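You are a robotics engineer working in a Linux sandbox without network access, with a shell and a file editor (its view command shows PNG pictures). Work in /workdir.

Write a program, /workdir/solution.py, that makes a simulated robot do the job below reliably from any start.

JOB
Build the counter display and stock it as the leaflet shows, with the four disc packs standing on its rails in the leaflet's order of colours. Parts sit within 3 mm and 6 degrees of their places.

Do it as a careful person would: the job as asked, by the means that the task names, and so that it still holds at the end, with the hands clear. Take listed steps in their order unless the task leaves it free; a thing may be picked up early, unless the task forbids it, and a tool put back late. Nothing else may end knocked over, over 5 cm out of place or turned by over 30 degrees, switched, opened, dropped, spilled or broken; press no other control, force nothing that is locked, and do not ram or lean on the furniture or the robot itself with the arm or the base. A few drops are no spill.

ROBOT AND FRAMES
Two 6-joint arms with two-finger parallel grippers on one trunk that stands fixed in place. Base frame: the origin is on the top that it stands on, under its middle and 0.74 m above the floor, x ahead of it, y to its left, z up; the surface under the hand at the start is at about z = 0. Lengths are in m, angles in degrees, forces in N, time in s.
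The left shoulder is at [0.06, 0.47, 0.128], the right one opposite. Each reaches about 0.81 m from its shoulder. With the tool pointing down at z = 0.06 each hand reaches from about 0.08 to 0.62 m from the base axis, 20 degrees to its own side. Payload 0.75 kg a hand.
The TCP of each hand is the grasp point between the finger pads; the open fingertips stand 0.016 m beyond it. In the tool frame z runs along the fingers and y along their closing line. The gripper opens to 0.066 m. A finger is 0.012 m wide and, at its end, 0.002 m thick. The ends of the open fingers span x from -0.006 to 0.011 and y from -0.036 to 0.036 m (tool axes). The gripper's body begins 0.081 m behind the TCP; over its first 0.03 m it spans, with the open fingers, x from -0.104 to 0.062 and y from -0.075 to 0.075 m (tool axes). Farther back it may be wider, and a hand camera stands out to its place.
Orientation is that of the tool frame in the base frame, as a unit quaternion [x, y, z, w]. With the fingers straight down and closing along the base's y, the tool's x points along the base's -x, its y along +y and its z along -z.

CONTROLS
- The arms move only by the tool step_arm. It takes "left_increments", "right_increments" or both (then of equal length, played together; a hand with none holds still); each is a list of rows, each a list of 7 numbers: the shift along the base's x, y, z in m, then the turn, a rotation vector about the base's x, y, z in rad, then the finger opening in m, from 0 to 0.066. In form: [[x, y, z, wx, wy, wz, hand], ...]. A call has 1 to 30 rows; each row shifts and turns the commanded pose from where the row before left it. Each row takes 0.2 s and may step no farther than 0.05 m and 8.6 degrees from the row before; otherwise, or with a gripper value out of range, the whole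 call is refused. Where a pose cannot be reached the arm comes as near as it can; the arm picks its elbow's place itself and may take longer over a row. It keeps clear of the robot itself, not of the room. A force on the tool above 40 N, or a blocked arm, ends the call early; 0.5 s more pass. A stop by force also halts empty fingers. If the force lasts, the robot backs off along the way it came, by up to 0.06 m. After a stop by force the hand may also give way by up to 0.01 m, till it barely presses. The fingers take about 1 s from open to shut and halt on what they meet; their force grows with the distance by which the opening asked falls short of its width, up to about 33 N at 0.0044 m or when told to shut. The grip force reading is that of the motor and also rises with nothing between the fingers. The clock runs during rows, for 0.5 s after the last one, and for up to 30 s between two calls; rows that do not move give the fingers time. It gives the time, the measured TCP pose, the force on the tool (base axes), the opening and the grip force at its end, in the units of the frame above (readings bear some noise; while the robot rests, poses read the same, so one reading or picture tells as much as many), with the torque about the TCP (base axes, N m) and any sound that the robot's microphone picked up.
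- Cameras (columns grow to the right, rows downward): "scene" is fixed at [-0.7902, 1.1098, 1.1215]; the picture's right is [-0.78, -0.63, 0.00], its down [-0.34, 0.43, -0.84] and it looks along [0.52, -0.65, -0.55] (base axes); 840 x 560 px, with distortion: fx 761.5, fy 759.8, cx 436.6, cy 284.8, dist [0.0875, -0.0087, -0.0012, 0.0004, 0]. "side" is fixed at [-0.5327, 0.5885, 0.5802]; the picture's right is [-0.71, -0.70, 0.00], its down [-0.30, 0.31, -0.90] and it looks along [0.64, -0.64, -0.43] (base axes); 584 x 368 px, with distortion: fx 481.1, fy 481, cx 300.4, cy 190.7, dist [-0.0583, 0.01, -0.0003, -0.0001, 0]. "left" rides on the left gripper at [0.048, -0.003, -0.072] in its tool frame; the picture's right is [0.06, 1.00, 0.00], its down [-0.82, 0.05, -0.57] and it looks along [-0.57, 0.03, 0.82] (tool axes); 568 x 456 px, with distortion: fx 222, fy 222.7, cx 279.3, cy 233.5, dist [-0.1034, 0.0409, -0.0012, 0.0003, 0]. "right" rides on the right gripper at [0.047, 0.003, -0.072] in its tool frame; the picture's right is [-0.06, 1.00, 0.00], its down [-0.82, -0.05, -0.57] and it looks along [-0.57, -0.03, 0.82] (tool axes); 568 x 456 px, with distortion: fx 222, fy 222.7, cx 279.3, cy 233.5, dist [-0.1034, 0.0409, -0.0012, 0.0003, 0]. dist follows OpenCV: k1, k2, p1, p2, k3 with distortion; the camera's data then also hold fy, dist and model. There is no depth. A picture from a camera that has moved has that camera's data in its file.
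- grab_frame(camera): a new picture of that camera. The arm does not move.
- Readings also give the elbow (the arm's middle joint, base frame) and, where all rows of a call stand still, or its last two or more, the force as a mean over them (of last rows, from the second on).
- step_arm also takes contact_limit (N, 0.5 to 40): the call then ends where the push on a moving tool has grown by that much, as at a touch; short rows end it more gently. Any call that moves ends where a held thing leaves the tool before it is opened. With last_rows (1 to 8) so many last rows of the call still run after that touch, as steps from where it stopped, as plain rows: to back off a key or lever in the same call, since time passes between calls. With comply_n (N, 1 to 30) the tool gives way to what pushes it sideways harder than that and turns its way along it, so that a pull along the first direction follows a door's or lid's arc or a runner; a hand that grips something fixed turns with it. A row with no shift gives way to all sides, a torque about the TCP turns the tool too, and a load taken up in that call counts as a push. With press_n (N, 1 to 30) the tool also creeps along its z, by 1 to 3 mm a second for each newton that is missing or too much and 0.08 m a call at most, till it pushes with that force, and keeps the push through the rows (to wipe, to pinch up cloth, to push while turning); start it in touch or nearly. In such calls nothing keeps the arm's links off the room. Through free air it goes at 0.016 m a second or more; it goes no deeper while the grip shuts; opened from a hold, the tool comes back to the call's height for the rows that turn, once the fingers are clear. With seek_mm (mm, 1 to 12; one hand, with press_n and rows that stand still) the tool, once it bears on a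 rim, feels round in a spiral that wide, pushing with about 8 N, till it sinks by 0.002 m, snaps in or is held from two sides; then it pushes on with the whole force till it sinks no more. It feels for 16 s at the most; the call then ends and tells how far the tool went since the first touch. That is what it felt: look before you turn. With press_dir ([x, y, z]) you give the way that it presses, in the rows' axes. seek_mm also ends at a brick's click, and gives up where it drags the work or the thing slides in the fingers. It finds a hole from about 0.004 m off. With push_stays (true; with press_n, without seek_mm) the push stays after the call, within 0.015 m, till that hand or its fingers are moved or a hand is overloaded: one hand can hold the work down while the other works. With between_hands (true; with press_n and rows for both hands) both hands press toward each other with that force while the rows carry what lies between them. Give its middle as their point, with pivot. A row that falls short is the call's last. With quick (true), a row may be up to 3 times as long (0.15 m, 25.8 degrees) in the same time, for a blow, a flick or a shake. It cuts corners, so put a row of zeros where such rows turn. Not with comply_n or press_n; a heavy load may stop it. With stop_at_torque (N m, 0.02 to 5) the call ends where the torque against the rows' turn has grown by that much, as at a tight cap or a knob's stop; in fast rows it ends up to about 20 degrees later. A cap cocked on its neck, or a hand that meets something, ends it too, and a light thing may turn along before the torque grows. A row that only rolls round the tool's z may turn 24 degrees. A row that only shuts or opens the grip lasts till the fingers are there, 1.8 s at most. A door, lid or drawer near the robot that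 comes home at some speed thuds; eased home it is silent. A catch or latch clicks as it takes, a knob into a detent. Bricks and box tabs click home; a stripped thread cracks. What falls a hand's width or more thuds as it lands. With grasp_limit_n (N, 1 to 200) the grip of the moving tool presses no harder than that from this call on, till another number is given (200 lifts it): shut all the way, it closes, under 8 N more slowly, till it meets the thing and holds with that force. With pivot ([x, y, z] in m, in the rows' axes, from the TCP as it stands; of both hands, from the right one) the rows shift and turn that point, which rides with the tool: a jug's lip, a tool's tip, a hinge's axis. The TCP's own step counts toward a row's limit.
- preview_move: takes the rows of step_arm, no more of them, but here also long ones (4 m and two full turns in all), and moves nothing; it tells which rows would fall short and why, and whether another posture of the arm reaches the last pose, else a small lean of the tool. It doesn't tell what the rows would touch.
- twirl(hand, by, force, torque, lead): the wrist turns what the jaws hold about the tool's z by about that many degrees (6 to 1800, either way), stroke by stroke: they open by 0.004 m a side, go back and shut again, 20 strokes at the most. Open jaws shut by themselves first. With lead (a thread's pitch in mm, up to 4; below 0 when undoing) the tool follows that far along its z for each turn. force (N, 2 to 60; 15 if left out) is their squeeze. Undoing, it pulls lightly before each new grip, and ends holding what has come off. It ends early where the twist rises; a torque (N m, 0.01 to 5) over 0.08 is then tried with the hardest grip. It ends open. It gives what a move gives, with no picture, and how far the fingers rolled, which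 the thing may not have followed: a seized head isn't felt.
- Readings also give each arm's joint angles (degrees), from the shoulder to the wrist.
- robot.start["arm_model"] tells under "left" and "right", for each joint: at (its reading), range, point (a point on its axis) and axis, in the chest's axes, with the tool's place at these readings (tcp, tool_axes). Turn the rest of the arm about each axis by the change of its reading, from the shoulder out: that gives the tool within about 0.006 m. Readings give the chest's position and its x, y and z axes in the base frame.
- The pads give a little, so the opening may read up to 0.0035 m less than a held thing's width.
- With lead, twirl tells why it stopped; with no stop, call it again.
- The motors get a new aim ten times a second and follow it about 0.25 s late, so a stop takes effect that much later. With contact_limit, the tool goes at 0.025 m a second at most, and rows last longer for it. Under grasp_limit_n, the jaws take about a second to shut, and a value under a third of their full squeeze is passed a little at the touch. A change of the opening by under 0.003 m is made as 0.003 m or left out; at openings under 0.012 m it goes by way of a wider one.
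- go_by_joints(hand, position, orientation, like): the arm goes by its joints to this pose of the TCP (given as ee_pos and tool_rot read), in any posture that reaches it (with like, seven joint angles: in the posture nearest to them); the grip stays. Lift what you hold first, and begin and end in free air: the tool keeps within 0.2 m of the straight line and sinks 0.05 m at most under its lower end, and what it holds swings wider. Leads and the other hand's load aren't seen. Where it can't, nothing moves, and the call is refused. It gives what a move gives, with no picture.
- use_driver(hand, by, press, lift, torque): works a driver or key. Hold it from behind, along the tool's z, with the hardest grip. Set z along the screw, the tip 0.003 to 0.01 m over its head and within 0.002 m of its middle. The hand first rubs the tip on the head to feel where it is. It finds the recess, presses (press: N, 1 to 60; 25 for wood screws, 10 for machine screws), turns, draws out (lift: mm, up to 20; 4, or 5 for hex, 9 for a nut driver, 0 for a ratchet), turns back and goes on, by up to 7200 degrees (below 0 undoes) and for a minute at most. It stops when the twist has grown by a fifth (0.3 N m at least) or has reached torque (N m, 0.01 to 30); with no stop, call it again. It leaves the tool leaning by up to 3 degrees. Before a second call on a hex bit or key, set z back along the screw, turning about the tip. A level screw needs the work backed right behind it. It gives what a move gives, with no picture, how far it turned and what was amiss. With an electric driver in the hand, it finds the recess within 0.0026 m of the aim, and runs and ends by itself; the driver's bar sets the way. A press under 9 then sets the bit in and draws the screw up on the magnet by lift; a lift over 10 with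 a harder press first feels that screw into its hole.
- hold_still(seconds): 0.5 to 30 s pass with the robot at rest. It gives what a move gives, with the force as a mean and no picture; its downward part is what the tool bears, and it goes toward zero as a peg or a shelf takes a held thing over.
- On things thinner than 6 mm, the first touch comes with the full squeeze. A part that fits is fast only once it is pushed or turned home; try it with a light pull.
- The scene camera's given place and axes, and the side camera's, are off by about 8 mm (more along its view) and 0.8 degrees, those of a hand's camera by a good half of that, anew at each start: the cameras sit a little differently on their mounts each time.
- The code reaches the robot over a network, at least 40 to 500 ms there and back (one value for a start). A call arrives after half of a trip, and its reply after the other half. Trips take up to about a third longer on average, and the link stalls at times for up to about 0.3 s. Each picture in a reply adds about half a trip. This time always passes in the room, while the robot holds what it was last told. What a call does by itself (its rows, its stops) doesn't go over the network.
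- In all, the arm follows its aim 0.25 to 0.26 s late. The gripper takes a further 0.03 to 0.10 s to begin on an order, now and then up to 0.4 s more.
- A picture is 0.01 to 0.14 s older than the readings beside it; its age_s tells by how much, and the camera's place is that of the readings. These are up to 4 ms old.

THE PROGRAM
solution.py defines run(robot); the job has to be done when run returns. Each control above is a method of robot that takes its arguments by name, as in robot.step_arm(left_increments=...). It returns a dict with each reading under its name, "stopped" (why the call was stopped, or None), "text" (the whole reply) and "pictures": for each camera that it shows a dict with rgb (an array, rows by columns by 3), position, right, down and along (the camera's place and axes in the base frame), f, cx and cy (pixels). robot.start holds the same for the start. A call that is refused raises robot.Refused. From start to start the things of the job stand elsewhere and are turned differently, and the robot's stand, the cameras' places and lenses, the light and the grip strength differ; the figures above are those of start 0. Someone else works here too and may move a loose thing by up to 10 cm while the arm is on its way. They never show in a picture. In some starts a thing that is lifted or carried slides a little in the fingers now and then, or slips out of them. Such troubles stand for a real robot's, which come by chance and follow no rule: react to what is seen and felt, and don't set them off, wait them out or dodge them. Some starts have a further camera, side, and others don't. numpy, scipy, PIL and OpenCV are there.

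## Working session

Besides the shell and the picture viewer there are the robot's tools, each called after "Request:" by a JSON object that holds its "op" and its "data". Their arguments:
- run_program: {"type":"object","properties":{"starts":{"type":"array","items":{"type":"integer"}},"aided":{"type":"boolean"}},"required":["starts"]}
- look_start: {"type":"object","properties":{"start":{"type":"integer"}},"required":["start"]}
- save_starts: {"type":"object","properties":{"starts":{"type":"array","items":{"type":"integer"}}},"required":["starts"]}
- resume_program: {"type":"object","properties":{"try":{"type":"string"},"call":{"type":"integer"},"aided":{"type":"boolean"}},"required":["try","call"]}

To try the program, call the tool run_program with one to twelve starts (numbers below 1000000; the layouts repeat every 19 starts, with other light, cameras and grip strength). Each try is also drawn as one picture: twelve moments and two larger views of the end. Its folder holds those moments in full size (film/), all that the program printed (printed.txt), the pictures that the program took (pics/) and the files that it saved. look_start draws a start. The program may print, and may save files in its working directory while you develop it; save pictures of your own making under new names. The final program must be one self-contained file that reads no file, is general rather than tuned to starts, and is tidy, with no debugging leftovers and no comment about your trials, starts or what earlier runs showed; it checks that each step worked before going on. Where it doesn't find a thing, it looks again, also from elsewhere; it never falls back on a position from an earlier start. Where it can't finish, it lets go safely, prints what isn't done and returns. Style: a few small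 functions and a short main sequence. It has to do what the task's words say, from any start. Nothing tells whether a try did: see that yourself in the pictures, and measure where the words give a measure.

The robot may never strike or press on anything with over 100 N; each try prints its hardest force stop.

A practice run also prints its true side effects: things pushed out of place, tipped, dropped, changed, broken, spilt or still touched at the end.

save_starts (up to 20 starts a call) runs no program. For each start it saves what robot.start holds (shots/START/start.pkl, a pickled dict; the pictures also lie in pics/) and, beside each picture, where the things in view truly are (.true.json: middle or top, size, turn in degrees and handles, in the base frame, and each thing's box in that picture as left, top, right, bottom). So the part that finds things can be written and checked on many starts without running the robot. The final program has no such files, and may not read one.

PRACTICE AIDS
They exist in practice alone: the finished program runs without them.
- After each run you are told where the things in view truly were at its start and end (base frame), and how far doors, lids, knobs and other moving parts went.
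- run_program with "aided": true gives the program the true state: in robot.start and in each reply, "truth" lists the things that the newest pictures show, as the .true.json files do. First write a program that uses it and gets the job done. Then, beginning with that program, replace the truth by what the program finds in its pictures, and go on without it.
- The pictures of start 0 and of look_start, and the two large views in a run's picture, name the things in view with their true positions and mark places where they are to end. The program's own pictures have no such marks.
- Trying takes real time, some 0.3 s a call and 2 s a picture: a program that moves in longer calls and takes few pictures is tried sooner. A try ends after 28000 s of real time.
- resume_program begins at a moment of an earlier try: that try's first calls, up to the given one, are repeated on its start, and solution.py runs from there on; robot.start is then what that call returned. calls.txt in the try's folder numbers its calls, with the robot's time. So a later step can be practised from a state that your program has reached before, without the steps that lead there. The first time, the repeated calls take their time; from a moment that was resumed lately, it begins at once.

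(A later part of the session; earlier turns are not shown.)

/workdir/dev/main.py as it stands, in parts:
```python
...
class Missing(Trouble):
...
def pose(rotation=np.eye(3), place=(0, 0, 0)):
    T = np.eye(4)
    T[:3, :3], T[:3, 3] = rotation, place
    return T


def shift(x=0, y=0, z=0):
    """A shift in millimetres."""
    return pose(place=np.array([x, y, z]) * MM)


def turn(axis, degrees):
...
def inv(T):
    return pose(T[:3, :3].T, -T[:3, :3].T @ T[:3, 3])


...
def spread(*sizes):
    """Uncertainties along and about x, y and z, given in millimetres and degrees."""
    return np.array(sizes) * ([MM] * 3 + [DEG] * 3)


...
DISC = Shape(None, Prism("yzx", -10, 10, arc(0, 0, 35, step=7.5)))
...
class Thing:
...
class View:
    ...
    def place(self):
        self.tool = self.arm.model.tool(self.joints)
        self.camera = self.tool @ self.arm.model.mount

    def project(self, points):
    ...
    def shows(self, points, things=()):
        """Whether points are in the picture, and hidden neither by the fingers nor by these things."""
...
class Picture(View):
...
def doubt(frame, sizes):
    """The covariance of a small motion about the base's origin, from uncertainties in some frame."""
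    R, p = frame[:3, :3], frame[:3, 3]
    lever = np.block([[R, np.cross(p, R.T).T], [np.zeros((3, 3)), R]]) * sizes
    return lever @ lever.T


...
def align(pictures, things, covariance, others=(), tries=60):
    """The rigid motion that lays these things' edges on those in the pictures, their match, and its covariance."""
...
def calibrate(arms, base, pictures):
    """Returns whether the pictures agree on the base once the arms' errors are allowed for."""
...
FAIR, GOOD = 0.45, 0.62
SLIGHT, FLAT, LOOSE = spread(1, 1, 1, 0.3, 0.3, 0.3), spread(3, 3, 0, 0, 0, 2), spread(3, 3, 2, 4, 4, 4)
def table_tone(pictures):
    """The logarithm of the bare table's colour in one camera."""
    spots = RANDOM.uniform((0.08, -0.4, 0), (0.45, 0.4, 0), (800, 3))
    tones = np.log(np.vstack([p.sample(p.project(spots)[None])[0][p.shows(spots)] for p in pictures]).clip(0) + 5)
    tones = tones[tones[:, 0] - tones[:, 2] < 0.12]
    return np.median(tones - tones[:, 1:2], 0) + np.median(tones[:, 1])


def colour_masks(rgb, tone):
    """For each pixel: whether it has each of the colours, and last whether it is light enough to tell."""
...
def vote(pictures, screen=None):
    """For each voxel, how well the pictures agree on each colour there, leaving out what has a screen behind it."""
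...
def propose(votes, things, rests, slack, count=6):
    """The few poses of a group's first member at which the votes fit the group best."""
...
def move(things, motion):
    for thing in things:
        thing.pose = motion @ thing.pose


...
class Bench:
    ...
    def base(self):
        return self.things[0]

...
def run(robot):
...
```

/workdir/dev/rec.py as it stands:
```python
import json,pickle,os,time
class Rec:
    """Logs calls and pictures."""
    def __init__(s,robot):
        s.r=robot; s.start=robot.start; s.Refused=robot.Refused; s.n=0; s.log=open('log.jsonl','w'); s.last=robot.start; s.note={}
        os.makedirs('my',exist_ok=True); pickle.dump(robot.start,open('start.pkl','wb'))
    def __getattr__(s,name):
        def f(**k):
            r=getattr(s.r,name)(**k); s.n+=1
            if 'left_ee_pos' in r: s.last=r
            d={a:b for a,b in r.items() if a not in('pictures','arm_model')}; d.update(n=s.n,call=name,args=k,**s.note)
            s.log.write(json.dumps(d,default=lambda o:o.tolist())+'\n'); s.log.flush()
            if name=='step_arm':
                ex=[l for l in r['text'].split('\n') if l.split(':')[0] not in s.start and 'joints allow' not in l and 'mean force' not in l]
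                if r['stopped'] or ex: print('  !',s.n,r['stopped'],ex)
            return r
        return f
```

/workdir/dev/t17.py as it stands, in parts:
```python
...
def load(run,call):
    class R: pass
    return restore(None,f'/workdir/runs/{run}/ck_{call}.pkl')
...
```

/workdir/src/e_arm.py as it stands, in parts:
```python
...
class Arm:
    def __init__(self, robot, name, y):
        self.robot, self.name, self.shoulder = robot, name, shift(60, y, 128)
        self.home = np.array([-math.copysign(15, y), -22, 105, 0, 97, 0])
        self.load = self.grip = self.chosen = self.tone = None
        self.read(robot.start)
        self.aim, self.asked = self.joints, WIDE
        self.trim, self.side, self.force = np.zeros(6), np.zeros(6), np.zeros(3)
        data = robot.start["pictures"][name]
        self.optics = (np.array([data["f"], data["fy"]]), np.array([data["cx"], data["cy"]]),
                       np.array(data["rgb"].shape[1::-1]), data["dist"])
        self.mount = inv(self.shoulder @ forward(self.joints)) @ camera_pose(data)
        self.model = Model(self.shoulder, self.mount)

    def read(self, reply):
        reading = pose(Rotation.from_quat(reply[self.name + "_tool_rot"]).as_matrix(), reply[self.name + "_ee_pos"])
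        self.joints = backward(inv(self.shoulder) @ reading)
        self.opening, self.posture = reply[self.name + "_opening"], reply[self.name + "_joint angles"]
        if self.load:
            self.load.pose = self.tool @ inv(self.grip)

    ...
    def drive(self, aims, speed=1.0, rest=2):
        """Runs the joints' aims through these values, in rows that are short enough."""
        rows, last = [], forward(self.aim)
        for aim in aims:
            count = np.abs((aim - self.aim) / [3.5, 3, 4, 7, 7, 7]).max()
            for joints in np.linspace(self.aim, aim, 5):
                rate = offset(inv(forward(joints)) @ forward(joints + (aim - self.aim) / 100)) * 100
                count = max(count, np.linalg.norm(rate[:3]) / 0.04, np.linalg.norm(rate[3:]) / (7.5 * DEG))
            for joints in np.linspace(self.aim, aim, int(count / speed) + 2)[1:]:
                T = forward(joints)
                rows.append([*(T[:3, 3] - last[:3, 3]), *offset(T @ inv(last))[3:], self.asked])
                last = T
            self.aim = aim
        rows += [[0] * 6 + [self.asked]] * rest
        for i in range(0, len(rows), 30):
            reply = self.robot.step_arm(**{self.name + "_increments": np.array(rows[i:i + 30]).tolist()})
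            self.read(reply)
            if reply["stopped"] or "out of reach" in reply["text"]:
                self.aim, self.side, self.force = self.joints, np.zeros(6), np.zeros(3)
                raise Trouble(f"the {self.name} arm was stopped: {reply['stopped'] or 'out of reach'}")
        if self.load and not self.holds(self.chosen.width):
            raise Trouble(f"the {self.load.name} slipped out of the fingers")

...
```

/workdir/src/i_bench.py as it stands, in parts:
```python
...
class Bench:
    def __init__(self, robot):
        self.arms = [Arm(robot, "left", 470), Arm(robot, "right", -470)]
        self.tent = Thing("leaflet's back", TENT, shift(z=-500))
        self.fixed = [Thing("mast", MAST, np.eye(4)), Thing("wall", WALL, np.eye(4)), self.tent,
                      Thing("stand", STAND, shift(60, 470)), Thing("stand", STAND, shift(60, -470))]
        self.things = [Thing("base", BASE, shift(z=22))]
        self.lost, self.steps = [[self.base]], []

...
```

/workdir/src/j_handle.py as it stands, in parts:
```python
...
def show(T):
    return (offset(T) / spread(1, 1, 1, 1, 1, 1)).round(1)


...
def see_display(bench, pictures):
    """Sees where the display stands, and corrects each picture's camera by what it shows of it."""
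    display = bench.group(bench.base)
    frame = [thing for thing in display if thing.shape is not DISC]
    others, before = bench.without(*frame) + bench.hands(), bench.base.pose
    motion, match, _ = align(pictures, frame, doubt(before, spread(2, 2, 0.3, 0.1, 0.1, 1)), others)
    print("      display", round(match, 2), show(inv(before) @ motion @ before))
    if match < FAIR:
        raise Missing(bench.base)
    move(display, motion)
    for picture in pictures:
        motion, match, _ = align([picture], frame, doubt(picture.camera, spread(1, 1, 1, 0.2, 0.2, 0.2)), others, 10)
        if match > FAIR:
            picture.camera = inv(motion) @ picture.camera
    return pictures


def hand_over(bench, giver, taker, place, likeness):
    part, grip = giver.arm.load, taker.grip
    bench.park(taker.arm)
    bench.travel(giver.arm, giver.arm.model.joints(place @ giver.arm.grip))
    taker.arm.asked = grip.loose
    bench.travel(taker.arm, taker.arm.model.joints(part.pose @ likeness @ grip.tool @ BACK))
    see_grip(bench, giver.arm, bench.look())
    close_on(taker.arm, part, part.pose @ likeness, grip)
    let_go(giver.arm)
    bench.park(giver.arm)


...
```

View /workdir/v/a.png

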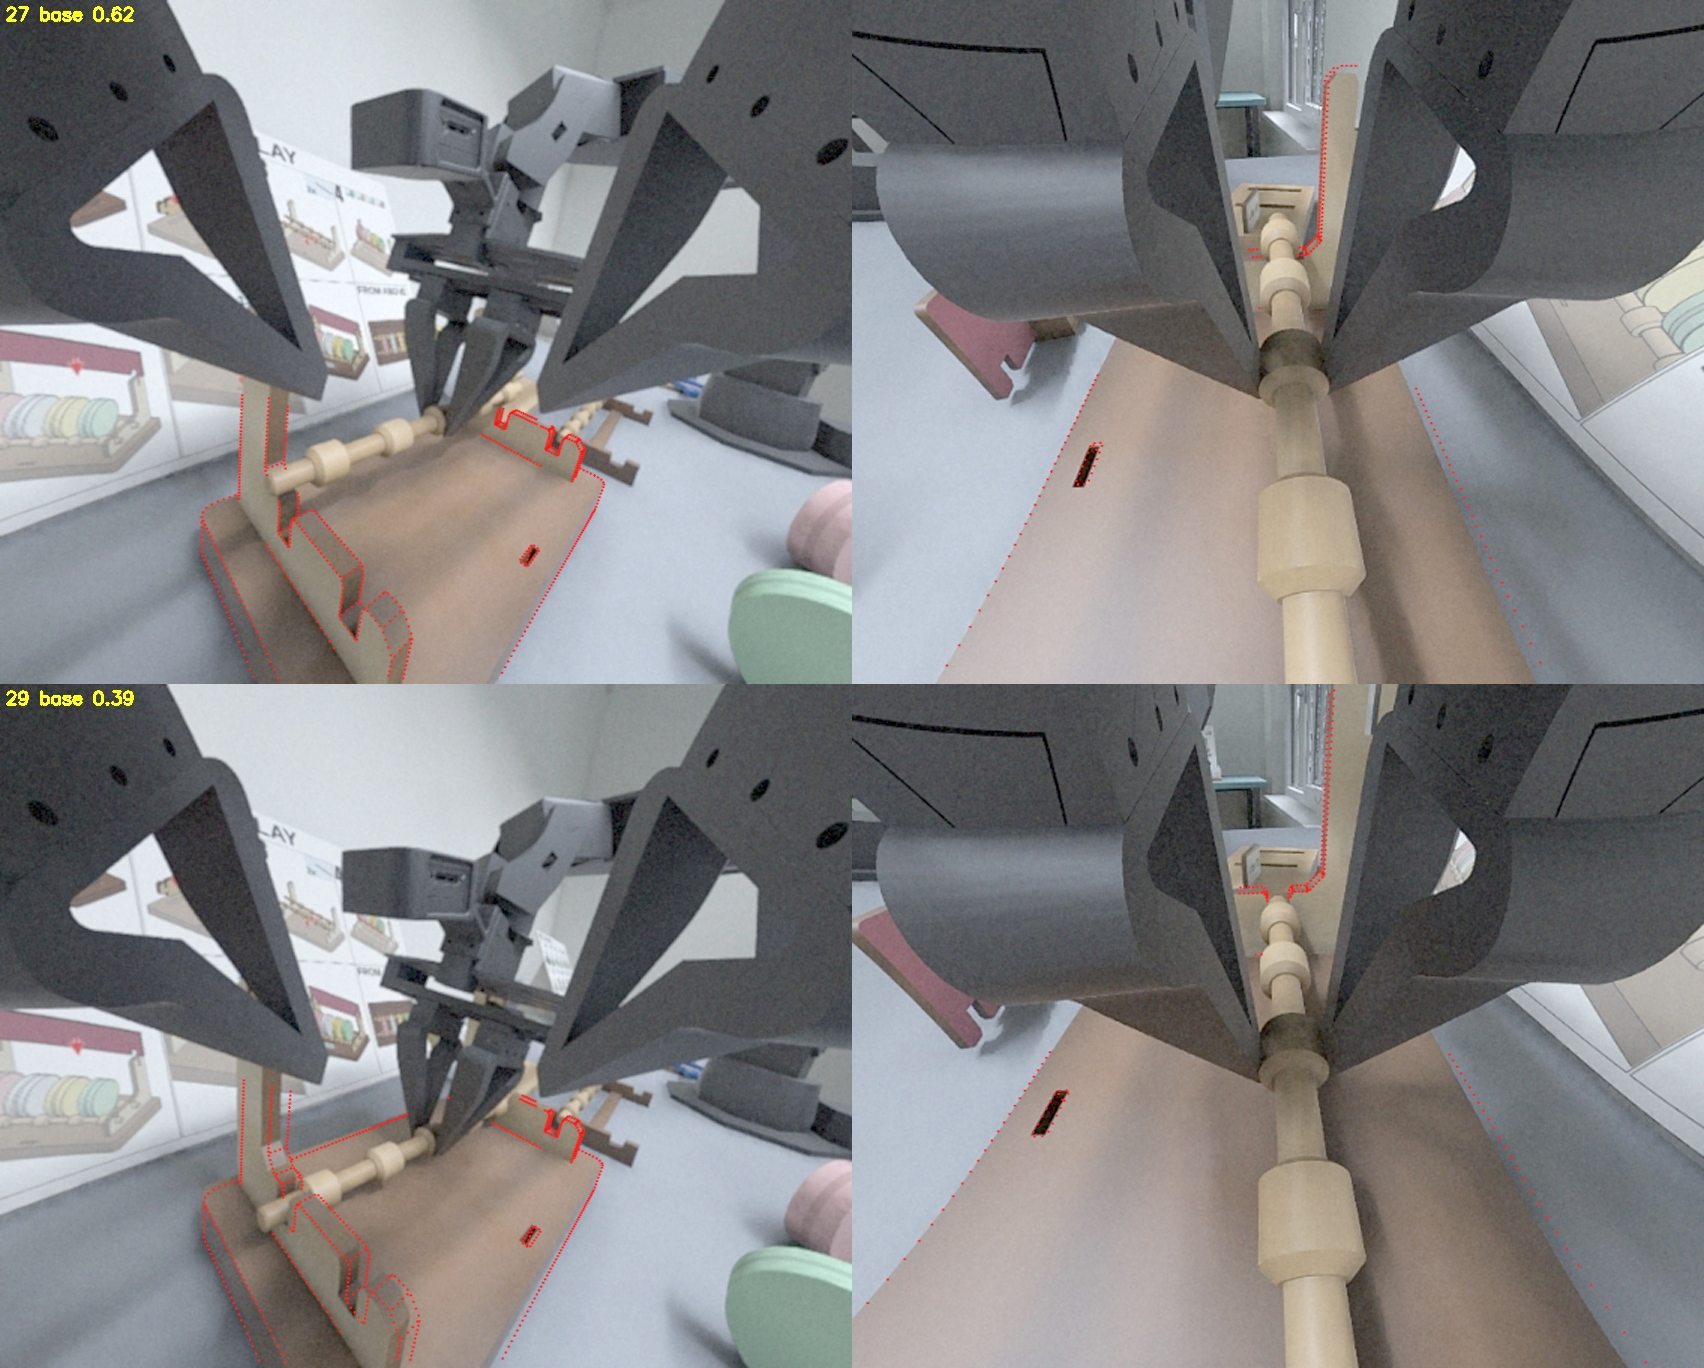

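```bash
cd /workdir && python - <<'E'
p='src/e_arm.py'; s=open(p).read()
s=s.replace('''    def __init__(self, robot, name, y):
        self.robot, self.name, self.shoulder = robot, name, shift(60, y, 128)
''','''    def __init__(self, robot, name, y, both):
        self.robot, self.name, self.shoulder, self.both = robot, name, shift(60, y, 128), both
''')
s=s.replace('''            self.read(reply)
            if reply["stopped"]''','''            for arm in self.both:
                arm.read(reply)
            if reply["stopped"]''')
open(p,'w').write(s)
p='src/i_bench.py'; s=open(p).read()
s=s.replace('''        self.arms = [Arm(robot, "left", 470), Arm(robot, "right", -470)]
''','''        self.arms = []
        self.arms += [Arm(robot, "left", 470, self.arms), Arm(robot, "right", -470, self.arms)]
''')
open(p,'w').write(s)
p='src/j_handle.py'; s=open(p).read()
old=s[s.index('    motion, match, _ = align(pictures, frame, doubt(before'):s.index('def hand_over')]
new='''    motion, match, _ = align(pictures, frame, doubt(before, spread(2, 2, 0.3, 0.1, 0.1, 1)), others)
    moved = [Thing(thing.name, thing.shape, motion @ thing.pose) for thing in frame]
    fits = [align([p], moved, doubt(p.camera, spread(1.3, 1.3, 1.3, 0.3, 0.3, 0.3)), others, 20) for p in pictures]
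    print("      display", round(match, 2), show(inv(before) @ motion @ before), *[f"{m:.2f} {show(inv(before) @ T @ before)[:3]}" for T, m, _ in fits])
    if max(match for _, match, _ in fits) < FAIR + 0.05:
        raise Missing(bench.base)
    move(display, motion)
    for picture, (error, match, _) in zip(pictures, fits):
        if match > FAIR:
            picture.camera = inv(error) @ picture.camera
    return pictures


'''
s=s.replace(old,new)
open(p,'w').write(s)
E
sh dev/build.sh; grep -v feel runs/027_start51/debug.txt | sed -n '/fit 2/,/TROUBLE 272/p'; python - <<'E'
import json
L=[json.loads(l) for l in open('/workdir/runs/027_start51/log.jsonl')]
for d in L[222:236]:
    if 'right_ee_pos' in d: print(d['n'],d['clock'],len(d['args'].get('right_increments',[])),d['right_ee_pos'],d['right_opening'],d['stopped'],[l for l in d['text'].split('\n') if 'sound' in l or 'hear' in l or 'thud' in l])
E
```

```text
CHECKPOINT 219 fit 2
rail  0.99 right 0.99 grip 5 right 1.00 grip 5  38 22
   pick rail rest 0.77 [ 0.2  0.4  0.2  0.1  0.1 -0.1]
   pick rail 0.75 [ 0.1  0.3  0.3  0.1  0.  -0.1]
      shut [-2.5  0.1  1.6 -0.2  0.2 -0.4] 0.0168
  ! 230 stopped in row 10 (right hand): the held thing left the tool; the commanded pose is now the measured one ['heard: thud', 'stopped in row 10 (right hand): the held thing left the tool; the commanded pose is now the measured one']
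Looking again, as the right arm was stopped: stopped in row 10 (right hand): the held thing left the tool; the commanded pose is now the measured one.
CHECKPOINT 230 trouble
TROUBLE 230 3 the right arm was stopped: stopped in row 10 (right hand): the held thing left the tool; the commanded pose is now the measured one
   found rail beech 0.77 0.59 [ 0.289 -0.322  0.027]
rail  1.00 right 1.00 grip 5 right 1.00 grip 5  38 22
   pick rail 0.77 [-0.5  1.6  0.5  0.  -0.  -0.1]
   pick rail 0.77 [-0.5  1.6  0.6 -0.   0.  -0.1]
      shut [-0.2 -0.9  1.4  0.4 -0.4 -0.6] 0.0163
      display 0.57 [ 0.1 -0.6 -0.4  0.   0.  -0.2]
      grip 1 0.73 [ 0.2 -1.7 -2.5 -0.  -0.1 -0.3]
      display 0.4 [ 0.   2.1  0.3 -0.1 -0.   0.1]
Looking again, as the base is not where it was.
CHECKPOINT 272 trouble
TROUBLE 272 3 the base is not where it was
223 714.1 3 [0.3191, -0.3193, 0.0586] 0.032 None []
224 715.7 3 [0.3194, -0.3202, 0.0581] 0.032 None []
225 717.3 3 [0.3165, -0.3204, 0.0554] 0.032 None []
226 718.8 3 [0.3182, -0.3186, 0.0584] 0.032 None []
227 722.0 11 [0.3092, -0.3168, 0.0253] 0.032 None []
228 724.1 4 [0.3089, -0.3167, 0.0249] 0.0168 None []
229 727.1 10 [0.3081, -0.3146, 0.0549] 0.0168 None []
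230 730.5 30 [0.3104, -0.3097, 0.2004] 0.0 stopped in row 10 (right hand): the held thing left the tool; the commanded pose is now the measured one ['heard: thud']
231 732.3 0 [0.3103, -0.3098, 0.2004] 0.0 None []
232 734.0 4 [0.3103, -0.3098, 0.2003] 0.0 None []
233 737.8 14 [0.2366, -0.423, 0.2536] 0.0 None []
234 742.8 16 [0.321, -0.2917, 0.2345] 0.0655 None []
236 748.8 22 [0.2545, -0.2787, 0.2313] 0.0655 None []
```

View /workdir/runs/027_start51/film.png

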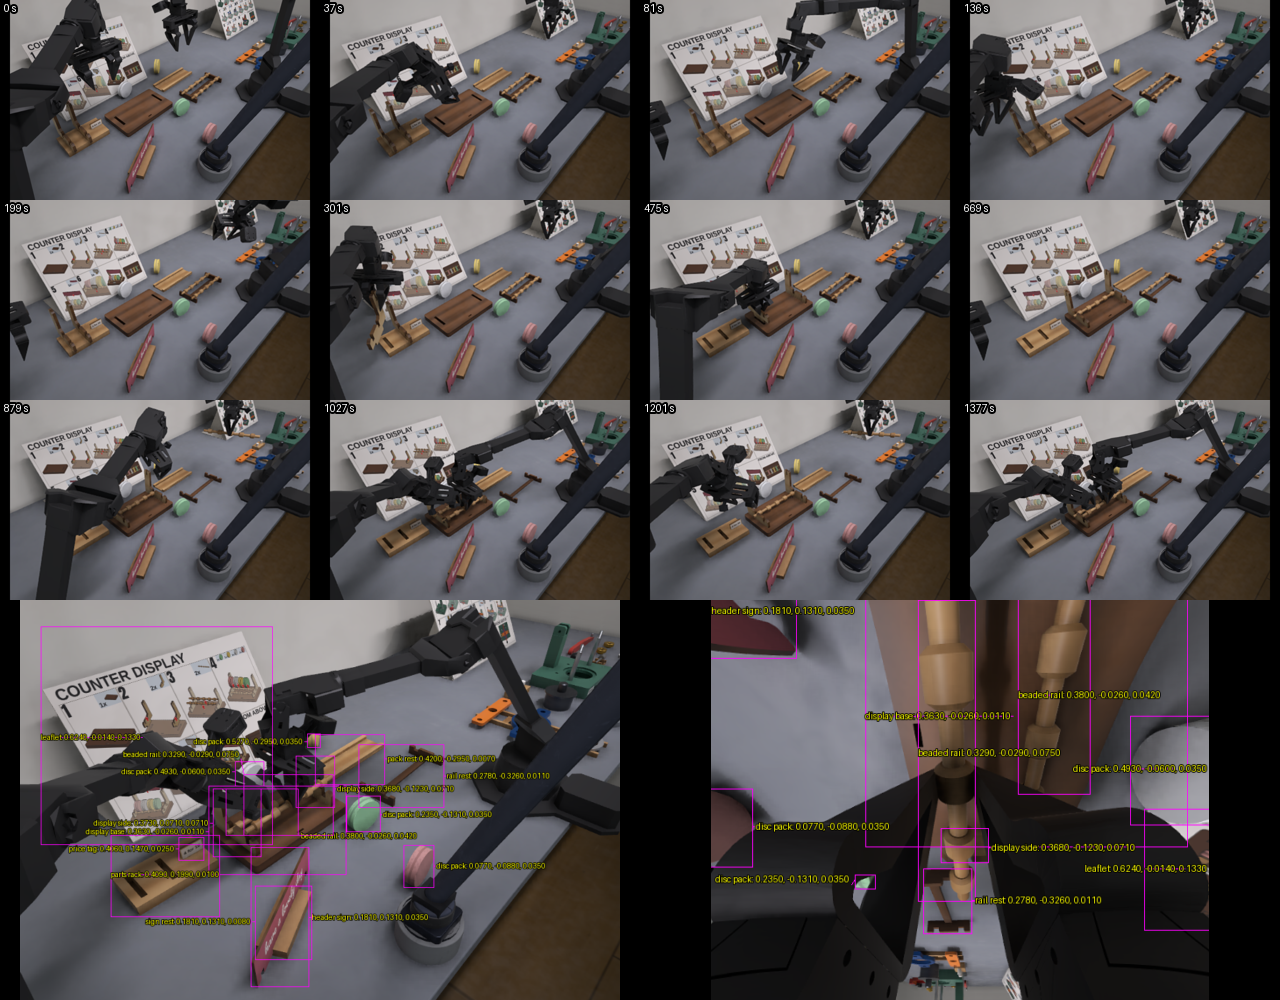

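Request:
{"op": "run_program", "data": {"starts": [46,47,48,49,51,53]}}

```text
start 46: the program ran to its end; ended at 1508 s after 527 calls; force stops 0; side effects: none; picture: runs/028_start46/film.png
truly, at the start (base frame, m): display base middle [0.3, 0.028, 0.011], turned -89.0 degrees; display side middle [0.356, 0.321, 0.069], turned -86.0 degrees; display side middle [0.359, 0.266, 0.069], turned -86.0 degrees; price tag middle [0.358, 0.214, 0.025], turned -86.0 degrees; header sign middle [0.098, 0.186, 0.035], turned -126.0 degrees; beaded rail middle [0.195, -0.259, 0.019], turned -78.0 degrees; beaded rail middle [0.246, -0.248, 0.019], turned -78.0 degrees; disc pack middle [0.195, -0.027, 0.035], turned -173.0 degrees; disc pack middle [0.125, -0.018, 0.035], turned 108.0 degrees; disc pack middle [0.25, -0.429, 0.035], turned -37.0 degrees; disc pack middle [0.446, -0.363, 0.035], turned 31.0 degrees; pack rest middle [0.37, -0.245, 0.007], turned -90.0 degrees; rail rest middle [0.22, -0.254, 0.011], turned -78.0 degrees; parts rack middle [0.354, 0.266, 0.01], turned -86.0 degrees; leaflet middle [0.567, 0.07, 0.133], turned -88.0 degrees; sign rest middle [0.098, 0.186, 0.008], turned -126.0 degrees
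truly, at the end (base frame, m): display base middle [0.3, 0.029, 0.011], turned -89.0 degrees; display side middle [0.306, 0.126, 0.071], turned -89.0 degrees; display side middle [0.309, -0.068, 0.071], turned -89.0 degrees; price tag middle [0.277, 0.268, 0.002], turned -177.0 degrees; header sign middle [0.352, 0.03, 0.13], turned 91.0 degrees; beaded rail middle [0.268, 0.028, 0.042], turned -89.0 degrees; beaded rail middle [0.317, 0.029, 0.042], turned 91.0 degrees; disc pack middle [0.292, 0.09, 0.073], turned -89.0 degrees; disc pack middle [0.292, 0.049, 0.073], turned 91.0 degrees; disc pack middle [0.293, 0.008, 0.073], turned 91.0 degrees; disc pack middle [0.293, -0.034, 0.073], turned 91.0 degrees; rail rest middle [0.22, -0.254, 0.011], turned -78.0 degrees; parts rack middle [0.353, 0.269, 0.01], turned -86.0 degrees; pack rest middle [0.37, -0.245, 0.007], turned -90.0 degrees; clamp bar middle [0.215, -0.67, 0.016], turned -90.0 degrees; punch carrier middle [0.11, -0.67, 0.017], turned -90.0 degrees
TROUBLE 495 9 the left arm was stopped: stopped in row 19 (left hand): the held thing left the tool; the commanded pose is now the measured one
TROUBLE 520 9 no way to grip the tag and set it in
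TROUBLE 523 9 no way to grip the tag and set it in
TROUBLE 525 9 no way to grip the tag and set it in
TROUBLE 527 9 no way to grip the tag and set it in
GAVE UP

start 47: the program ran to its end; ended at 1528 s after 550 calls; force stops 0; side effects: none; picture: runs/028_start47/film.png
truly, at the start (base frame, m): display base middle [0.219, -0.027, 0.011], turned -146.0 degrees; display side middle [0.417, 0.304, 0.069], turned -86.0 degrees; display side middle [0.421, 0.249, 0.069], turned -86.0 degrees; price tag middle [0.42, 0.197, 0.025], turned -86.0 degrees; header sign middle [0.291, 0.272, 0.035], turned -66.0 degrees; beaded rail middle [0.264, -0.301, 0.019], turned -85.0 degrees; beaded rail middle [0.316, -0.297, 0.019], turned -85.0 degrees; disc pack middle [0.536, -0.453, 0.035], turned -123.0 degrees; disc pack middle [0.43, -0.065, 0.035], turned -136.0 degrees; disc pack middle [0.53, -0.378, 0.035], turned -73.0 degrees; disc pack middle [0.145, -0.229, 0.035], turned 8.0 degrees; sign rest middle [0.291, 0.272, 0.008], turned -66.0 degrees; parts rack middle [0.416, 0.249, 0.01], turned -86.0 degrees; rail rest middle [0.289, -0.299, 0.011], turned -85.0 degrees; pack rest middle [0.42, -0.295, 0.007], turned -90.0 degrees; leaflet middle [0.617, 0.02, 0.133], turned -88.0 degrees
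truly, at the end (base frame, m): display base middle [0.22, -0.021, 0.011], turned -147.0 degrees; display side middle [0.306, 0.025, 0.071], turned -147.0 degrees; display side middle [0.144, -0.081, 0.071], turned -147.0 degrees; price tag middle [0.188, 0.029, 0.027], turned -147.0 degrees; header sign middle [0.25, -0.065, 0.13], turned -147.0 degrees; beaded rail middle [0.23, -0.036, 0.042], turned 33.0 degrees; beaded rail middle [0.203, 0.005, 0.042], turned 33.0 degrees; disc pack middle [0.27, 0.02, 0.073], turned -147.0 degrees; disc pack middle [0.234, -0.004, 0.073], turned -147.0 degrees; disc pack middle [0.2, -0.026, 0.073], turned -147.0 degrees; disc pack middle [0.164, -0.049, 0.073], turned 33.0 degrees; rail rest middle [0.288, -0.299, 0.011], turned -85.0 degrees; sign rest middle [0.289, 0.271, 0.008], turned -65.0 degrees; pack rest middle [0.42, -0.295, 0.007], turned -90.0 degrees; parts rack middle [0.413, 0.253, 0.01], turned -86.0 degrees; clamp bar middle [0.265, -0.72, 0.016], turned -90.0 degrees
DONE 206

start 48: the program ran to its end; ended at 1732 s after 554 calls; force stops 0; side effects: none; picture: runs/028_start48/film.png
truly, at the start (base frame, m): display base middle [0.327, 0.02, 0.011], turned -98.0 degrees; display side middle [0.392, 0.348, 0.069], turned -110.0 degrees; display side middle [0.374, 0.297, 0.069], turned -110.0 degrees; price tag middle [0.351, 0.25, 0.025], turned -110.0 degrees; header sign middle [0.191, 0.203, 0.035], turned -84.0 degrees; beaded rail middle [0.223, -0.243, 0.019], turned -95.0 degrees; beaded rail middle [0.275, -0.247, 0.019], turned -95.0 degrees; disc pack middle [0.089, -0.141, 0.035], turned -40.0 degrees; disc pack middle [0.434, -0.179, 0.035], turned -17.0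 degrees; disc pack middle [0.514, -0.241, 0.035], turned -98.0 degrees; disc pack middle [0.142, 0.012, 0.035], turned 74.0 degrees; pack rest middle [0.37, -0.245, 0.007], turned -90.0 degrees; rail rest middle [0.248, -0.245, 0.011], turned -95.0 degrees; sign rest middle [0.191, 0.203, 0.008], turned -84.0 degrees; parts rack middle [0.369, 0.298, 0.01], turned -110.0 degrees; leaflet middle [0.569, 0.02, 0.133], turned -90.0 degrees
truly, at the end (base frame, m): display base middle [0.326, 0.023, 0.011], turned -98.0 degrees; display side middle [0.346, 0.118, 0.071], turned -98.0 degrees; display side middle [0.321, -0.074, 0.071], turned -98.0 degrees; price tag middle [0.267, 0.031, 0.027], turned -98.0 degrees; header sign middle [0.379, 0.015, 0.13], turned -98.0 degrees; beaded rail middle [0.343, 0.02, 0.042], turned -98.0 degrees; beaded rail middle [0.295, 0.027, 0.042], turned 82.0 degrees; disc pack middle [0.327, 0.085, 0.073], turned 82.0 degrees; disc pack middle [0.321, 0.043, 0.073], turned -98.0 degrees; disc pack middle [0.316, 0.004, 0.073], turned 82.0 degrees; disc pack middle [0.311, -0.038, 0.073], turned 82.0 degrees; parts rack middle [0.368, 0.3, 0.01], turned -110.0 degrees; rail rest middle [0.249, -0.245, 0.011], turned -95.0 degrees; sign rest middle [0.189, 0.203, 0.008], turned -84.0 degrees; pack rest middle [0.37, -0.245, 0.007], turned -90.0 degrees; clamp bar middle [0.215, -0.67, 0.016], turned -90.0 degrees
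DONE 178

start 49: the program ran to its end; ended at 1549 s after 595 calls; force stops 0; side effects: none; picture: runs/028_start49/film.png
truly, at the start (base frame, m): display base middle [0.245, 0.012, 0.011], turned 157.0 degrees; display side middle [0.34, 0.317, 0.069], turned -59.0 degrees; display side middle [0.368, 0.27, 0.069], turned -59.0 degrees; price tag middle [0.39, 0.222, 0.025], turned -59.0 degrees; header sign middle [0.211, 0.316, 0.035], turned -99.0 degrees; beaded rail middle [0.215, -0.245, 0.019], turned -90.0 degrees; beaded rail middle [0.267, -0.245, 0.019], turned -90.0 degrees; disc pack middle [0.467, -0.441, 0.035], turned 178.0 degrees; disc pack middle [0.487, -0.271, 0.035], turned 151.0 degrees; disc pack middle [0.318, -0.31, 0.035], turned 14.0 degrees; disc pack middle [0.114, -0.158, 0.035], turned 86.0 degrees; pack rest middle [0.37, -0.245, 0.007], turned -90.0 degrees; rail rest middle [0.24, -0.245, 0.011], turned -90.0 degrees; parts rack middle [0.364, 0.267, 0.01], turned -59.0 degrees; leaflet middle [0.556, 0.002, 0.133], turned -91.0 degrees; sign rest middle [0.211, 0.316, 0.008], turned -99.0 degrees
truly, at the end (base frame, m): display base middle [0.243, 0.012, 0.011], turned 157.0 degrees; display side middle [0.151, 0.043, 0.071], turned 157.0 degrees; display side middle [0.33, -0.032, 0.071], turned 157.0 degrees; price tag middle [0.266, 0.067, 0.027], turned 157.0 degrees; header sign middle [0.223, -0.036, 0.13], turned 157.0 degrees; beaded rail middle [0.236, -0.003, 0.042], turned -23.0 degrees; beaded rail middle [0.255, 0.042, 0.042], turned 157.0 degrees; disc pack middle [0.303, -0.005, 0.073], turned 157.0 degrees; disc pack middle [0.264, 0.011, 0.073], turned -23.0 degrees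; disc pack middle [0.227, 0.027, 0.073], turned -23.0 degrees; disc pack middle [0.187, 0.044, 0.073], turned -23.0 degrees; sign rest middle [0.212, 0.316, 0.008], turned -99.0 degrees; rail rest middle [0.241, -0.245, 0.011], turned -90.0 degrees; parts rack middle [0.362, 0.271, 0.01], turned -58.0 degrees; pack rest middle [0.37, -0.245, 0.007], turned -90.0 degrees; clamp bar middle [0.215, -0.67, 0.016], turned -90.0 degrees
DONE 190

start 51: the program ran to its end; ended at 1707 s after 596 calls; force stops 0; side effects: none; picture: runs/028_start51/film.png
truly, at the start (base frame, m): display base middle [0.363, -0.025, 0.011], turned -91.0 degrees; display side middle [0.419, 0.252, 0.069], turned -94.0 degrees; display side middle [0.415, 0.197, 0.069], turned -94.0 degrees; price tag middle [0.406, 0.146, 0.025], turned -94.0 degrees; header sign middle [0.181, 0.131, 0.035], turned -63.0 degrees; beaded rail middle [0.253, -0.327, 0.019], turned -88.0 degrees; beaded rail middle [0.305, -0.325, 0.019], turned -88.0 degrees; disc pack middle [0.077, -0.088, 0.035], turned -174.0 degrees; disc pack middle [0.493, -0.06, 0.035], turned -171.0 degrees; disc pack middle [0.527, -0.295, 0.035], turned 35.0 degrees; disc pack middle [0.235, -0.131, 0.035], turned 171.0 degrees; parts rack middle [0.41, 0.198, 0.01], turned -94.0 degrees; sign rest middle [0.181, 0.131, 0.008], turned -63.0 degrees; rail rest middle [0.279, -0.326, 0.011], turned -88.0 degrees; pack rest middle [0.42, -0.295, 0.007], turned -90.0 degrees; leaflet middle [0.624, -0.014, 0.133], turned -91.0 degrees
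truly, at the end (base frame, m): display base middle [0.362, -0.027, 0.011], turned -91.0 degrees; display side middle [0.368, -0.124, 0.071], turned -91.0 degrees; display side middle [0.372, 0.07, 0.071], turned -91.0 degrees; price tag middle [0.303, -0.026, 0.027], turned -91.0 degrees; header sign middle [0.415, -0.027, 0.13], turned -91.0 degrees; beaded rail middle [0.379, -0.027, 0.042], turned 89.0 degrees; beaded rail middle [0.33, -0.026, 0.042], turned 89.0 degrees; disc pack middle [0.356, 0.036, 0.073], turned -91.0 degrees; disc pack middle [0.355, -0.006, 0.073], turned 89.0 degrees; disc pack middle [0.354, -0.049, 0.073], turned 89.0 degrees; disc pack middle [0.353, -0.089, 0.073], turned 89.0 degrees; rail rest middle [0.279, -0.326, 0.011], turned -88.0 degrees; pack rest middle [0.42, -0.295, 0.007], turned -90.0 degrees; parts rack middle [0.409, 0.199, 0.01], turned -94.0 degrees; clamp bar middle [0.265, -0.72, 0.016], turned -90.0 degrees; punch carrier middle [0.16, -0.72, 0.017], turned -90.0 degrees
DONE 158

start 53: the program crashed; ended at 473 s after 186 calls; force stops 0; side effects: none; picture: runs/028_start53/film.png
truly, at the start (base frame, m): display base middle [0.375, 0.032, 0.011], turned -92.0 degrees; display side middle [0.408, 0.315, 0.069], turned -101.0 degrees; display side middle [0.397, 0.261, 0.069], turned -101.0 degrees; price tag middle [0.382, 0.211, 0.025], turned -101.0 degrees; header sign middle [0.205, 0.207, 0.035], turned -65.0 degrees; beaded rail middle [0.257, -0.25, 0.019], turned -99.0 degrees; beaded rail middle [0.308, -0.258, 0.019], turned -99.0 degrees; disc pack middle [0.236, -0.034, 0.035], turned 140.0 degrees; disc pack middle [0.536, -0.43, 0.035], turned -70.0 degrees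; disc pack middle [0.155, -0.125, 0.035], turned -28.0 degrees; disc pack middle [0.556, -0.159, 0.035], turned 170.0 degrees; parts rack middle [0.392, 0.262, 0.01], turned -101.0 degrees; sign rest middle [0.205, 0.207, 0.008], turned -65.0 degrees; rail rest middle [0.282, -0.254, 0.011], turned -99.0 degrees; leaflet middle [0.606, 0.114, 0.133], turned -93.0 degrees; pack rest middle [0.42, -0.245, 0.007], turned -90.0 degrees
truly, at the end (base frame, m): display base middle [0.375, 0.032, 0.011], turned -92.0 degrees; display side middle [0.408, 0.315, 0.069], turned -101.0 degrees; display side middle [0.397, 0.261, 0.069], turned -101.0 degrees; price tag middle [0.382, 0.211, 0.025], turned -101.0 degrees; header sign middle [0.205, 0.207, 0.035], turned -65.0 degrees; beaded rail middle [0.257, -0.25, 0.019], turned -99.0 degrees; beaded rail middle [0.308, -0.258, 0.019], turned -99.0 degrees; disc pack middle [0.236, -0.034, 0.035], turned 140.0 degrees; disc pack middle [0.536, -0.43, 0.035], turned -70.0 degrees; disc pack middle [0.155, -0.125, 0.035], turned -28.0 degrees; disc pack middle [0.556, -0.159, 0.035], turned 170.0 degrees; sign rest middle [0.205, 0.207, 0.008], turned -65.0 degrees; parts rack middle [0.392, 0.262, 0.01], turned -101.0 degrees; rail rest middle [0.282, -0.254, 0.011], turned -99.0 degrees; leaflet middle [0.606, 0.114, 0.133], turned -93.0 degrees; pack rest middle [0.42, -0.245, 0.007], turned -90.0 degrees
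```

```bash
cd /workdir; cat runs/028_start53/printed.txt | tail -20; cat runs/028_start53/debug.txt; echo; sed -n '/fit 8/,$p' runs/028_start46/debug.txt
```

```text
   calibration [0.79 0.73 0.77 0.74 0.72 0.8  0.77 0.85 0.89 0.84 0.87 0.8  0.84 0.79] [0.1 0.3 0.4 0.5 0.4 0.4 0.3 1.  0.7 0.6 0.8 0.6 1.3 0.7]
   found plan walnut 0.8 0.37 [ 0.532 -0.036  0.061]
   found rack beech 0.64 0.42 [0.392 0.262 0.01 ]
   found sign rest beech 0.64 0.38 [0.205 0.208 0.008]
   found rail rest walnut 0.63 0.7 [ 0.279 -0.254  0.012]
   found pack rest beech 0.76 0.57 [ 0.416 -0.246  0.006]
   found pack pink 0.81 0.83 [ 0.235 -0.034  0.035]
   found pack yellow 0.73 0.8 [ 0.153 -0.124  0.035]
   found pack green 0.75 0.7 [ 0.553 -0.161  0.035]
   found pack white 0.29 0.47 [ 0.691 -0.251  0.045]
   found pack white 0.21 0.41 [ 0.683 -0.233  0.058]
   found pack white 0.0 0.89 [ 0.658 -0.209  0.082]
Traceback (most recent call last):

  File "<frozen runpy>", line 203, in _run_module_as_main

  File "<frozen runpy>", line 88, in _run_code


  File "solution.py", line 3, in run
    def run(robot): whole(robot)
                    ~~~~~^^^^^^^

  File "/workdir/dev/runner.py", line 58, in whole
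    bench=Bench(robot); bench.steps=leaflet_steps(bench,take_stock(bench)); save(robot,bench,'stock')
                                                        ~~~~~~~~~~^^^^^^^

  File "/workdir/dev/main.py", line 1198, in take_stock
    pictures, plan = search(bench, pictures + bench.survey(SPOTS)), bench.named("plan")[0]
                     ~~~~~~^^^^^^^^^^^^^^^^^^^^^^^^^^^^^^^^^^^^^^^

  File "/workdir/dev/main.py", line 1190, in search
    raise Trouble("not found: " + ", ".join(group[0].name for group in bench.lost))

main.Trouble: not found: pack


CHECKPOINT 487 fit 8
tag   0.33 left 0.92 grip 0 left 0.36 grip 0  7 18
   pick rack 0.69 [-2.5 -0.7  0.2 -0.1 -0.2 -0. ]
   pick tag 0.73 [-1.5 -0.6  0.2  0.2  0.2  0. ]
      shut [ 0.2  0.5  1.  -0.  -0.   0.3] 0.0032
  ! 495 stopped in row 19 (left hand): the held thing left the tool; the commanded pose is now the measured one ['heard: thud', 'stopped in row 19 (left hand): the held thing left the tool; the commanded pose is now the measured one']
Looking again, as the left arm was stopped: stopped in row 19 (left hand): the held thing left the tool; the commanded pose is now the measured one.
CHECKPOINT 495 trouble
TROUBLE 495 9 the left arm was stopped: stopped in row 19 (left hand): the held thing left the tool; the commanded pose is now the measured one
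   found tag beech 0.75 0.46 [0.279 0.266 0.001]
Looking again, as no way to grip the tag and set it in.
CHECKPOINT 520 trouble
TROUBLE 520 9 no way to grip the tag and set it in
Looking again, as no way to grip the tag and set it in.
CHECKPOINT 523 trouble
TROUBLE 523 9 no way to grip the tag and set it in
Looking again, as no way to grip the tag and set it in.
CHECKPOINT 525 trouble
TROUBLE 525 9 no way to grip the tag and set it in
Looking again, as no way to grip the tag and set it in.
CHECKPOINT 527 trouble
TROUBLE 527 9 no way to grip the tag and set it in
GAVE UP 
```

```bash
cd /workdir
cat dev/sv.py | head -60; cat > dev/rp.py <<'E'
"""Offline: rebuilds the pictures of a run."""
import json,glob,pickle
from runner import *
from PIL import Image
class R:
    def __init__(s,start): s.start=start
def bench_of(run): return Bench(R(pickle.load(open(f'/workdir/runs/{run}/start.pkl','rb'))))
def pics(run,bench,lo=0,hi=10**9):
    L=[json.loads(l) for l in open(f'/workdir/runs/{run}/log.jsonl')]
    fs=sorted((f for f in glob.glob(f'/workdir/runs/{run}/pics/*.png') if not f.split('/')[-1].startswith('000')),key=lambda f:int(f.split('/')[-1].split('_')[0]))
    G=[d for d in L if d['call']=='grab_frame']; fs=fs[len(fs)-len(G):]; out=[]; last=None; k=0
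    for d in L:
        if 'left_ee_pos' in d: last=d
        if d['call']=='grab_frame':
            f=fs[k]; k+=1
            if lo<=d['n']<=hi:
                arm=bench.arms[d['args']['camera']=='right']; arm.read(last)
                p=Picture(arm,arm.joints,arm.opening,np.array(Image.open(f).convert('RGB'))); p.n=d['n']; out.append(p)
    return out
def calibrated(run):
    bench=bench_of(run); P=pics(run,bench); first=P[:14]
    for arm in bench.arms: arm.tone=table_tone([p for p in first if p.arm is arm])
    bench.base.pose=propose(vote(first),[bench.base],[shift(z=22)],FLAT)[0][0]
    calibrate(bench.arms,bench.base,first)
    for p in P: p.place()
    return bench,P
E
cat > dev/t22.py <<'E'
from rp import *
bench,P=calibrated('028_start53')
c=np.array([[0.536,-0.43,0.035]])
d=Thing('pack',DISC,pose(place=c[0])@turn('z',-70),'white')
S=[p for p in P if p.shows(c)[0]]
print(len(P),[(p.n,round(np.linalg.norm(p.camera[:3,3]-c[0]),2)) for p in S])
ims=[]
for p in S[:12]:
    m=colour_masks(cv2.GaussianBlur(p.rgb,(0,0),1.0),p.arm.tone)
    im=p.rgb.copy(); u,v=p.project(c)[0].astype(int)
    a=im.copy(); a[m[...,6]]=(255,0,255)
    both=np.hstack([np.pad(x,((100,100),(100,100),(0,0)))[v+20:v+180,u+20:u+180] for x in (im,a)])
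    ims.append(both)
while len(ims)%4: ims.append(0*ims[0])
im=np.vstack([np.hstack(ims[i:i+4]) for i in range(0,len(ims),4)])
cv2.imwrite('/workdir/v/a.png',im[...,::-1].astype(np.uint8))
E
cd dev && python t22.py
```

```text
from dv import *
class R0:
    def __init__(s,st): s.start=st
def A0(st,name): return Arm(R0(st),name,470 if name=='left' else -470)
def survey(n):
    d=f'/workdir/runs/011_start{n}/'; st=pickle.load(open(d+'start.pkl','rb')); out=pickle.load(open(d+'survey.pkl','rb'))
    arms={h:A0(st,h) for h in('left','right')}; pics=[]
    for p in out:
        a=arms[p['camera']]; pics.append(Picture(a,backward(inv(a.shoulder)@camera_pose(p)@inv(a.mount)),p["last"][a.name+"_opening"],p["rgb"]))
    return st,arms,pics,shot(n)[1]
N=[19,20,22,23,24,25,28,30,31,33,37]
KIND={'display base':('base',BASE,(0,2.5,11)),'display side':('side',SIDE,(0,-5,-48.5)),'price tag':('tag',TAG,(0,0,-5.5)),'header sign':('sign',SIGN,(0,0,-30)),
 'beaded rail':('rail',RAIL,(0,0,0)),'disc pack':('disc',DISC,(0,0,0)),'parts rack':('rack',RACK,(0,0,10)),'sign rest':('sign rest',SIGN_REST,(0,0,-8)),
 'rail rest':('rail rest',RAIL_REST,(0,0,-11)),'pack rest':('pack rest',PACK_REST,(0,0,-6.5))}
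def truth_things(tr,G=np.eye(4)):
    out=[]
    for t in tr:
        if t['name'] in KIND:
            nm,sh,o=KIND[t['name']]; out.append(Thing(nm,sh,G@tpose(t)@shift(*o))); out[-1].t=t
        elif t['name']=='leaflet':
            out.append(Thing('leaflet',LEAFLET,G@tpose(t)@shift(0,-97.5,-127.5)@turn("x",-29.5))); out[-1].t=t
    return out
def calsurvey(n):
    st,arms,pics,tr=survey(n); ms,B=pickle.load(open(f'/workdir/v/m{n}.pkl','rb'))
    for h in arms: arms[h].model=ms[h]
    for p in pics: p.place()
    B0=tpose([t for t in tr if t['name']=='display base'][0])@shift(0,2.5,11)
    return st,arms,pics,truth_things(tr,pose(place=B[:3,3]-B0[:3,3]))
def crop(pic,things,others=(),size=330,pad=1.25,dots=True):
    px=pic.project(np.vstack([carry(t.pose,t.shape.points) for t in things])); c=(px.min(0)+px.max(0))/2; r=(px.max(0)-px.min(0)).max()/2*pad; s=size/2/r
    M=np.array([[s,0,size/2-s*c[0]],[0,s,size/2-s*c[1]]])
    im=cv2.warpAffine((255*(pic.rgb[...,::-1]/255)**.7).astype(np.uint8),M,(size,size),flags=cv2.INTER_CUBIC)
    if dots:
      for u in pic.project(pic.outline(things,others)[0]): cv2.circle(im,tuple(((M@[*u,1])*16).astype(int).tolist()),9,(255,0,0),-1,cv2.LINE_AA,4)
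    return im
def bestpics(pics,th,others,k):
    sc=[len(p.outline(th,others)[0])/np.linalg.norm(p.camera[:3,3]-th[0].middle)**1.0 for p in pics]
    return [pics[i] for i in np.argsort(sc)[::-1][:k]]
def rect(pic,F,xr,yr,s=4,grid=10,gamma=0.7):
    X,Y=np.meshgrid(np.arange(xr[0],xr[1],1/s),np.arange(yr[1],yr[0],-1/s))
    im=pic.sample(pic.project(carry(F,np.stack([X,Y,0*X],-1)*MM)))[...,::-1]
    im=np.ascontiguousarray((255*(im.clip(0,255)/255)**gamma).astype(np.uint8))
    for x in range(-(-xr[0]//grid)*grid,xr[1],grid):
        if x%(2*grid)==0 or s*grid>35: cv2.putText(im,str(x),(int((x-xr[0])*s)-8,10),0,0.35,(0,0,255))
        for y in range(-(-yr[0]//grid)*grid,yr[1],grid): cv2.circle(im,(int((x-xr[0])*s),int((yr[1]-y)*s)),1,(0,255,0),-1)
    for y in range(-(-yr[0]//grid)*grid,yr[1],grid): cv2.putText(im,str(y),(0,int((yr[1]-y)*s)+3),0,0.35,(0,0,255))
    return im
   calibration [0.79 0.73 0.77 0.74 0.72 0.8  0.77 0.85 0.89 0.84 0.87 0.8  0.84 0.79] [0.2 0.3 0.4 0.5 0.4 0.4 0.4 1.  0.7 0.6 0.8 0.5 1.3 0.7]
82 [(6, np.float64(0.69)), (43, np.float64(0.82)), (64, np.float64(0.42)), (70, np.float64(0.7)), (77, np.float64(0.38)), (81, np.float64(0.38)), (100, np.float64(0.76)), (110, np.float64(0.45)), (122, np.float64(0.34)), (127, np.float64(0.67)), (129, np.float64(0.65)), (133, np.float64(0.62)), (163, np.float64(0.35)), (171, np.float64(0.37)), (175, np.float64(0.43)), (183, np.float64(0.6))]
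```

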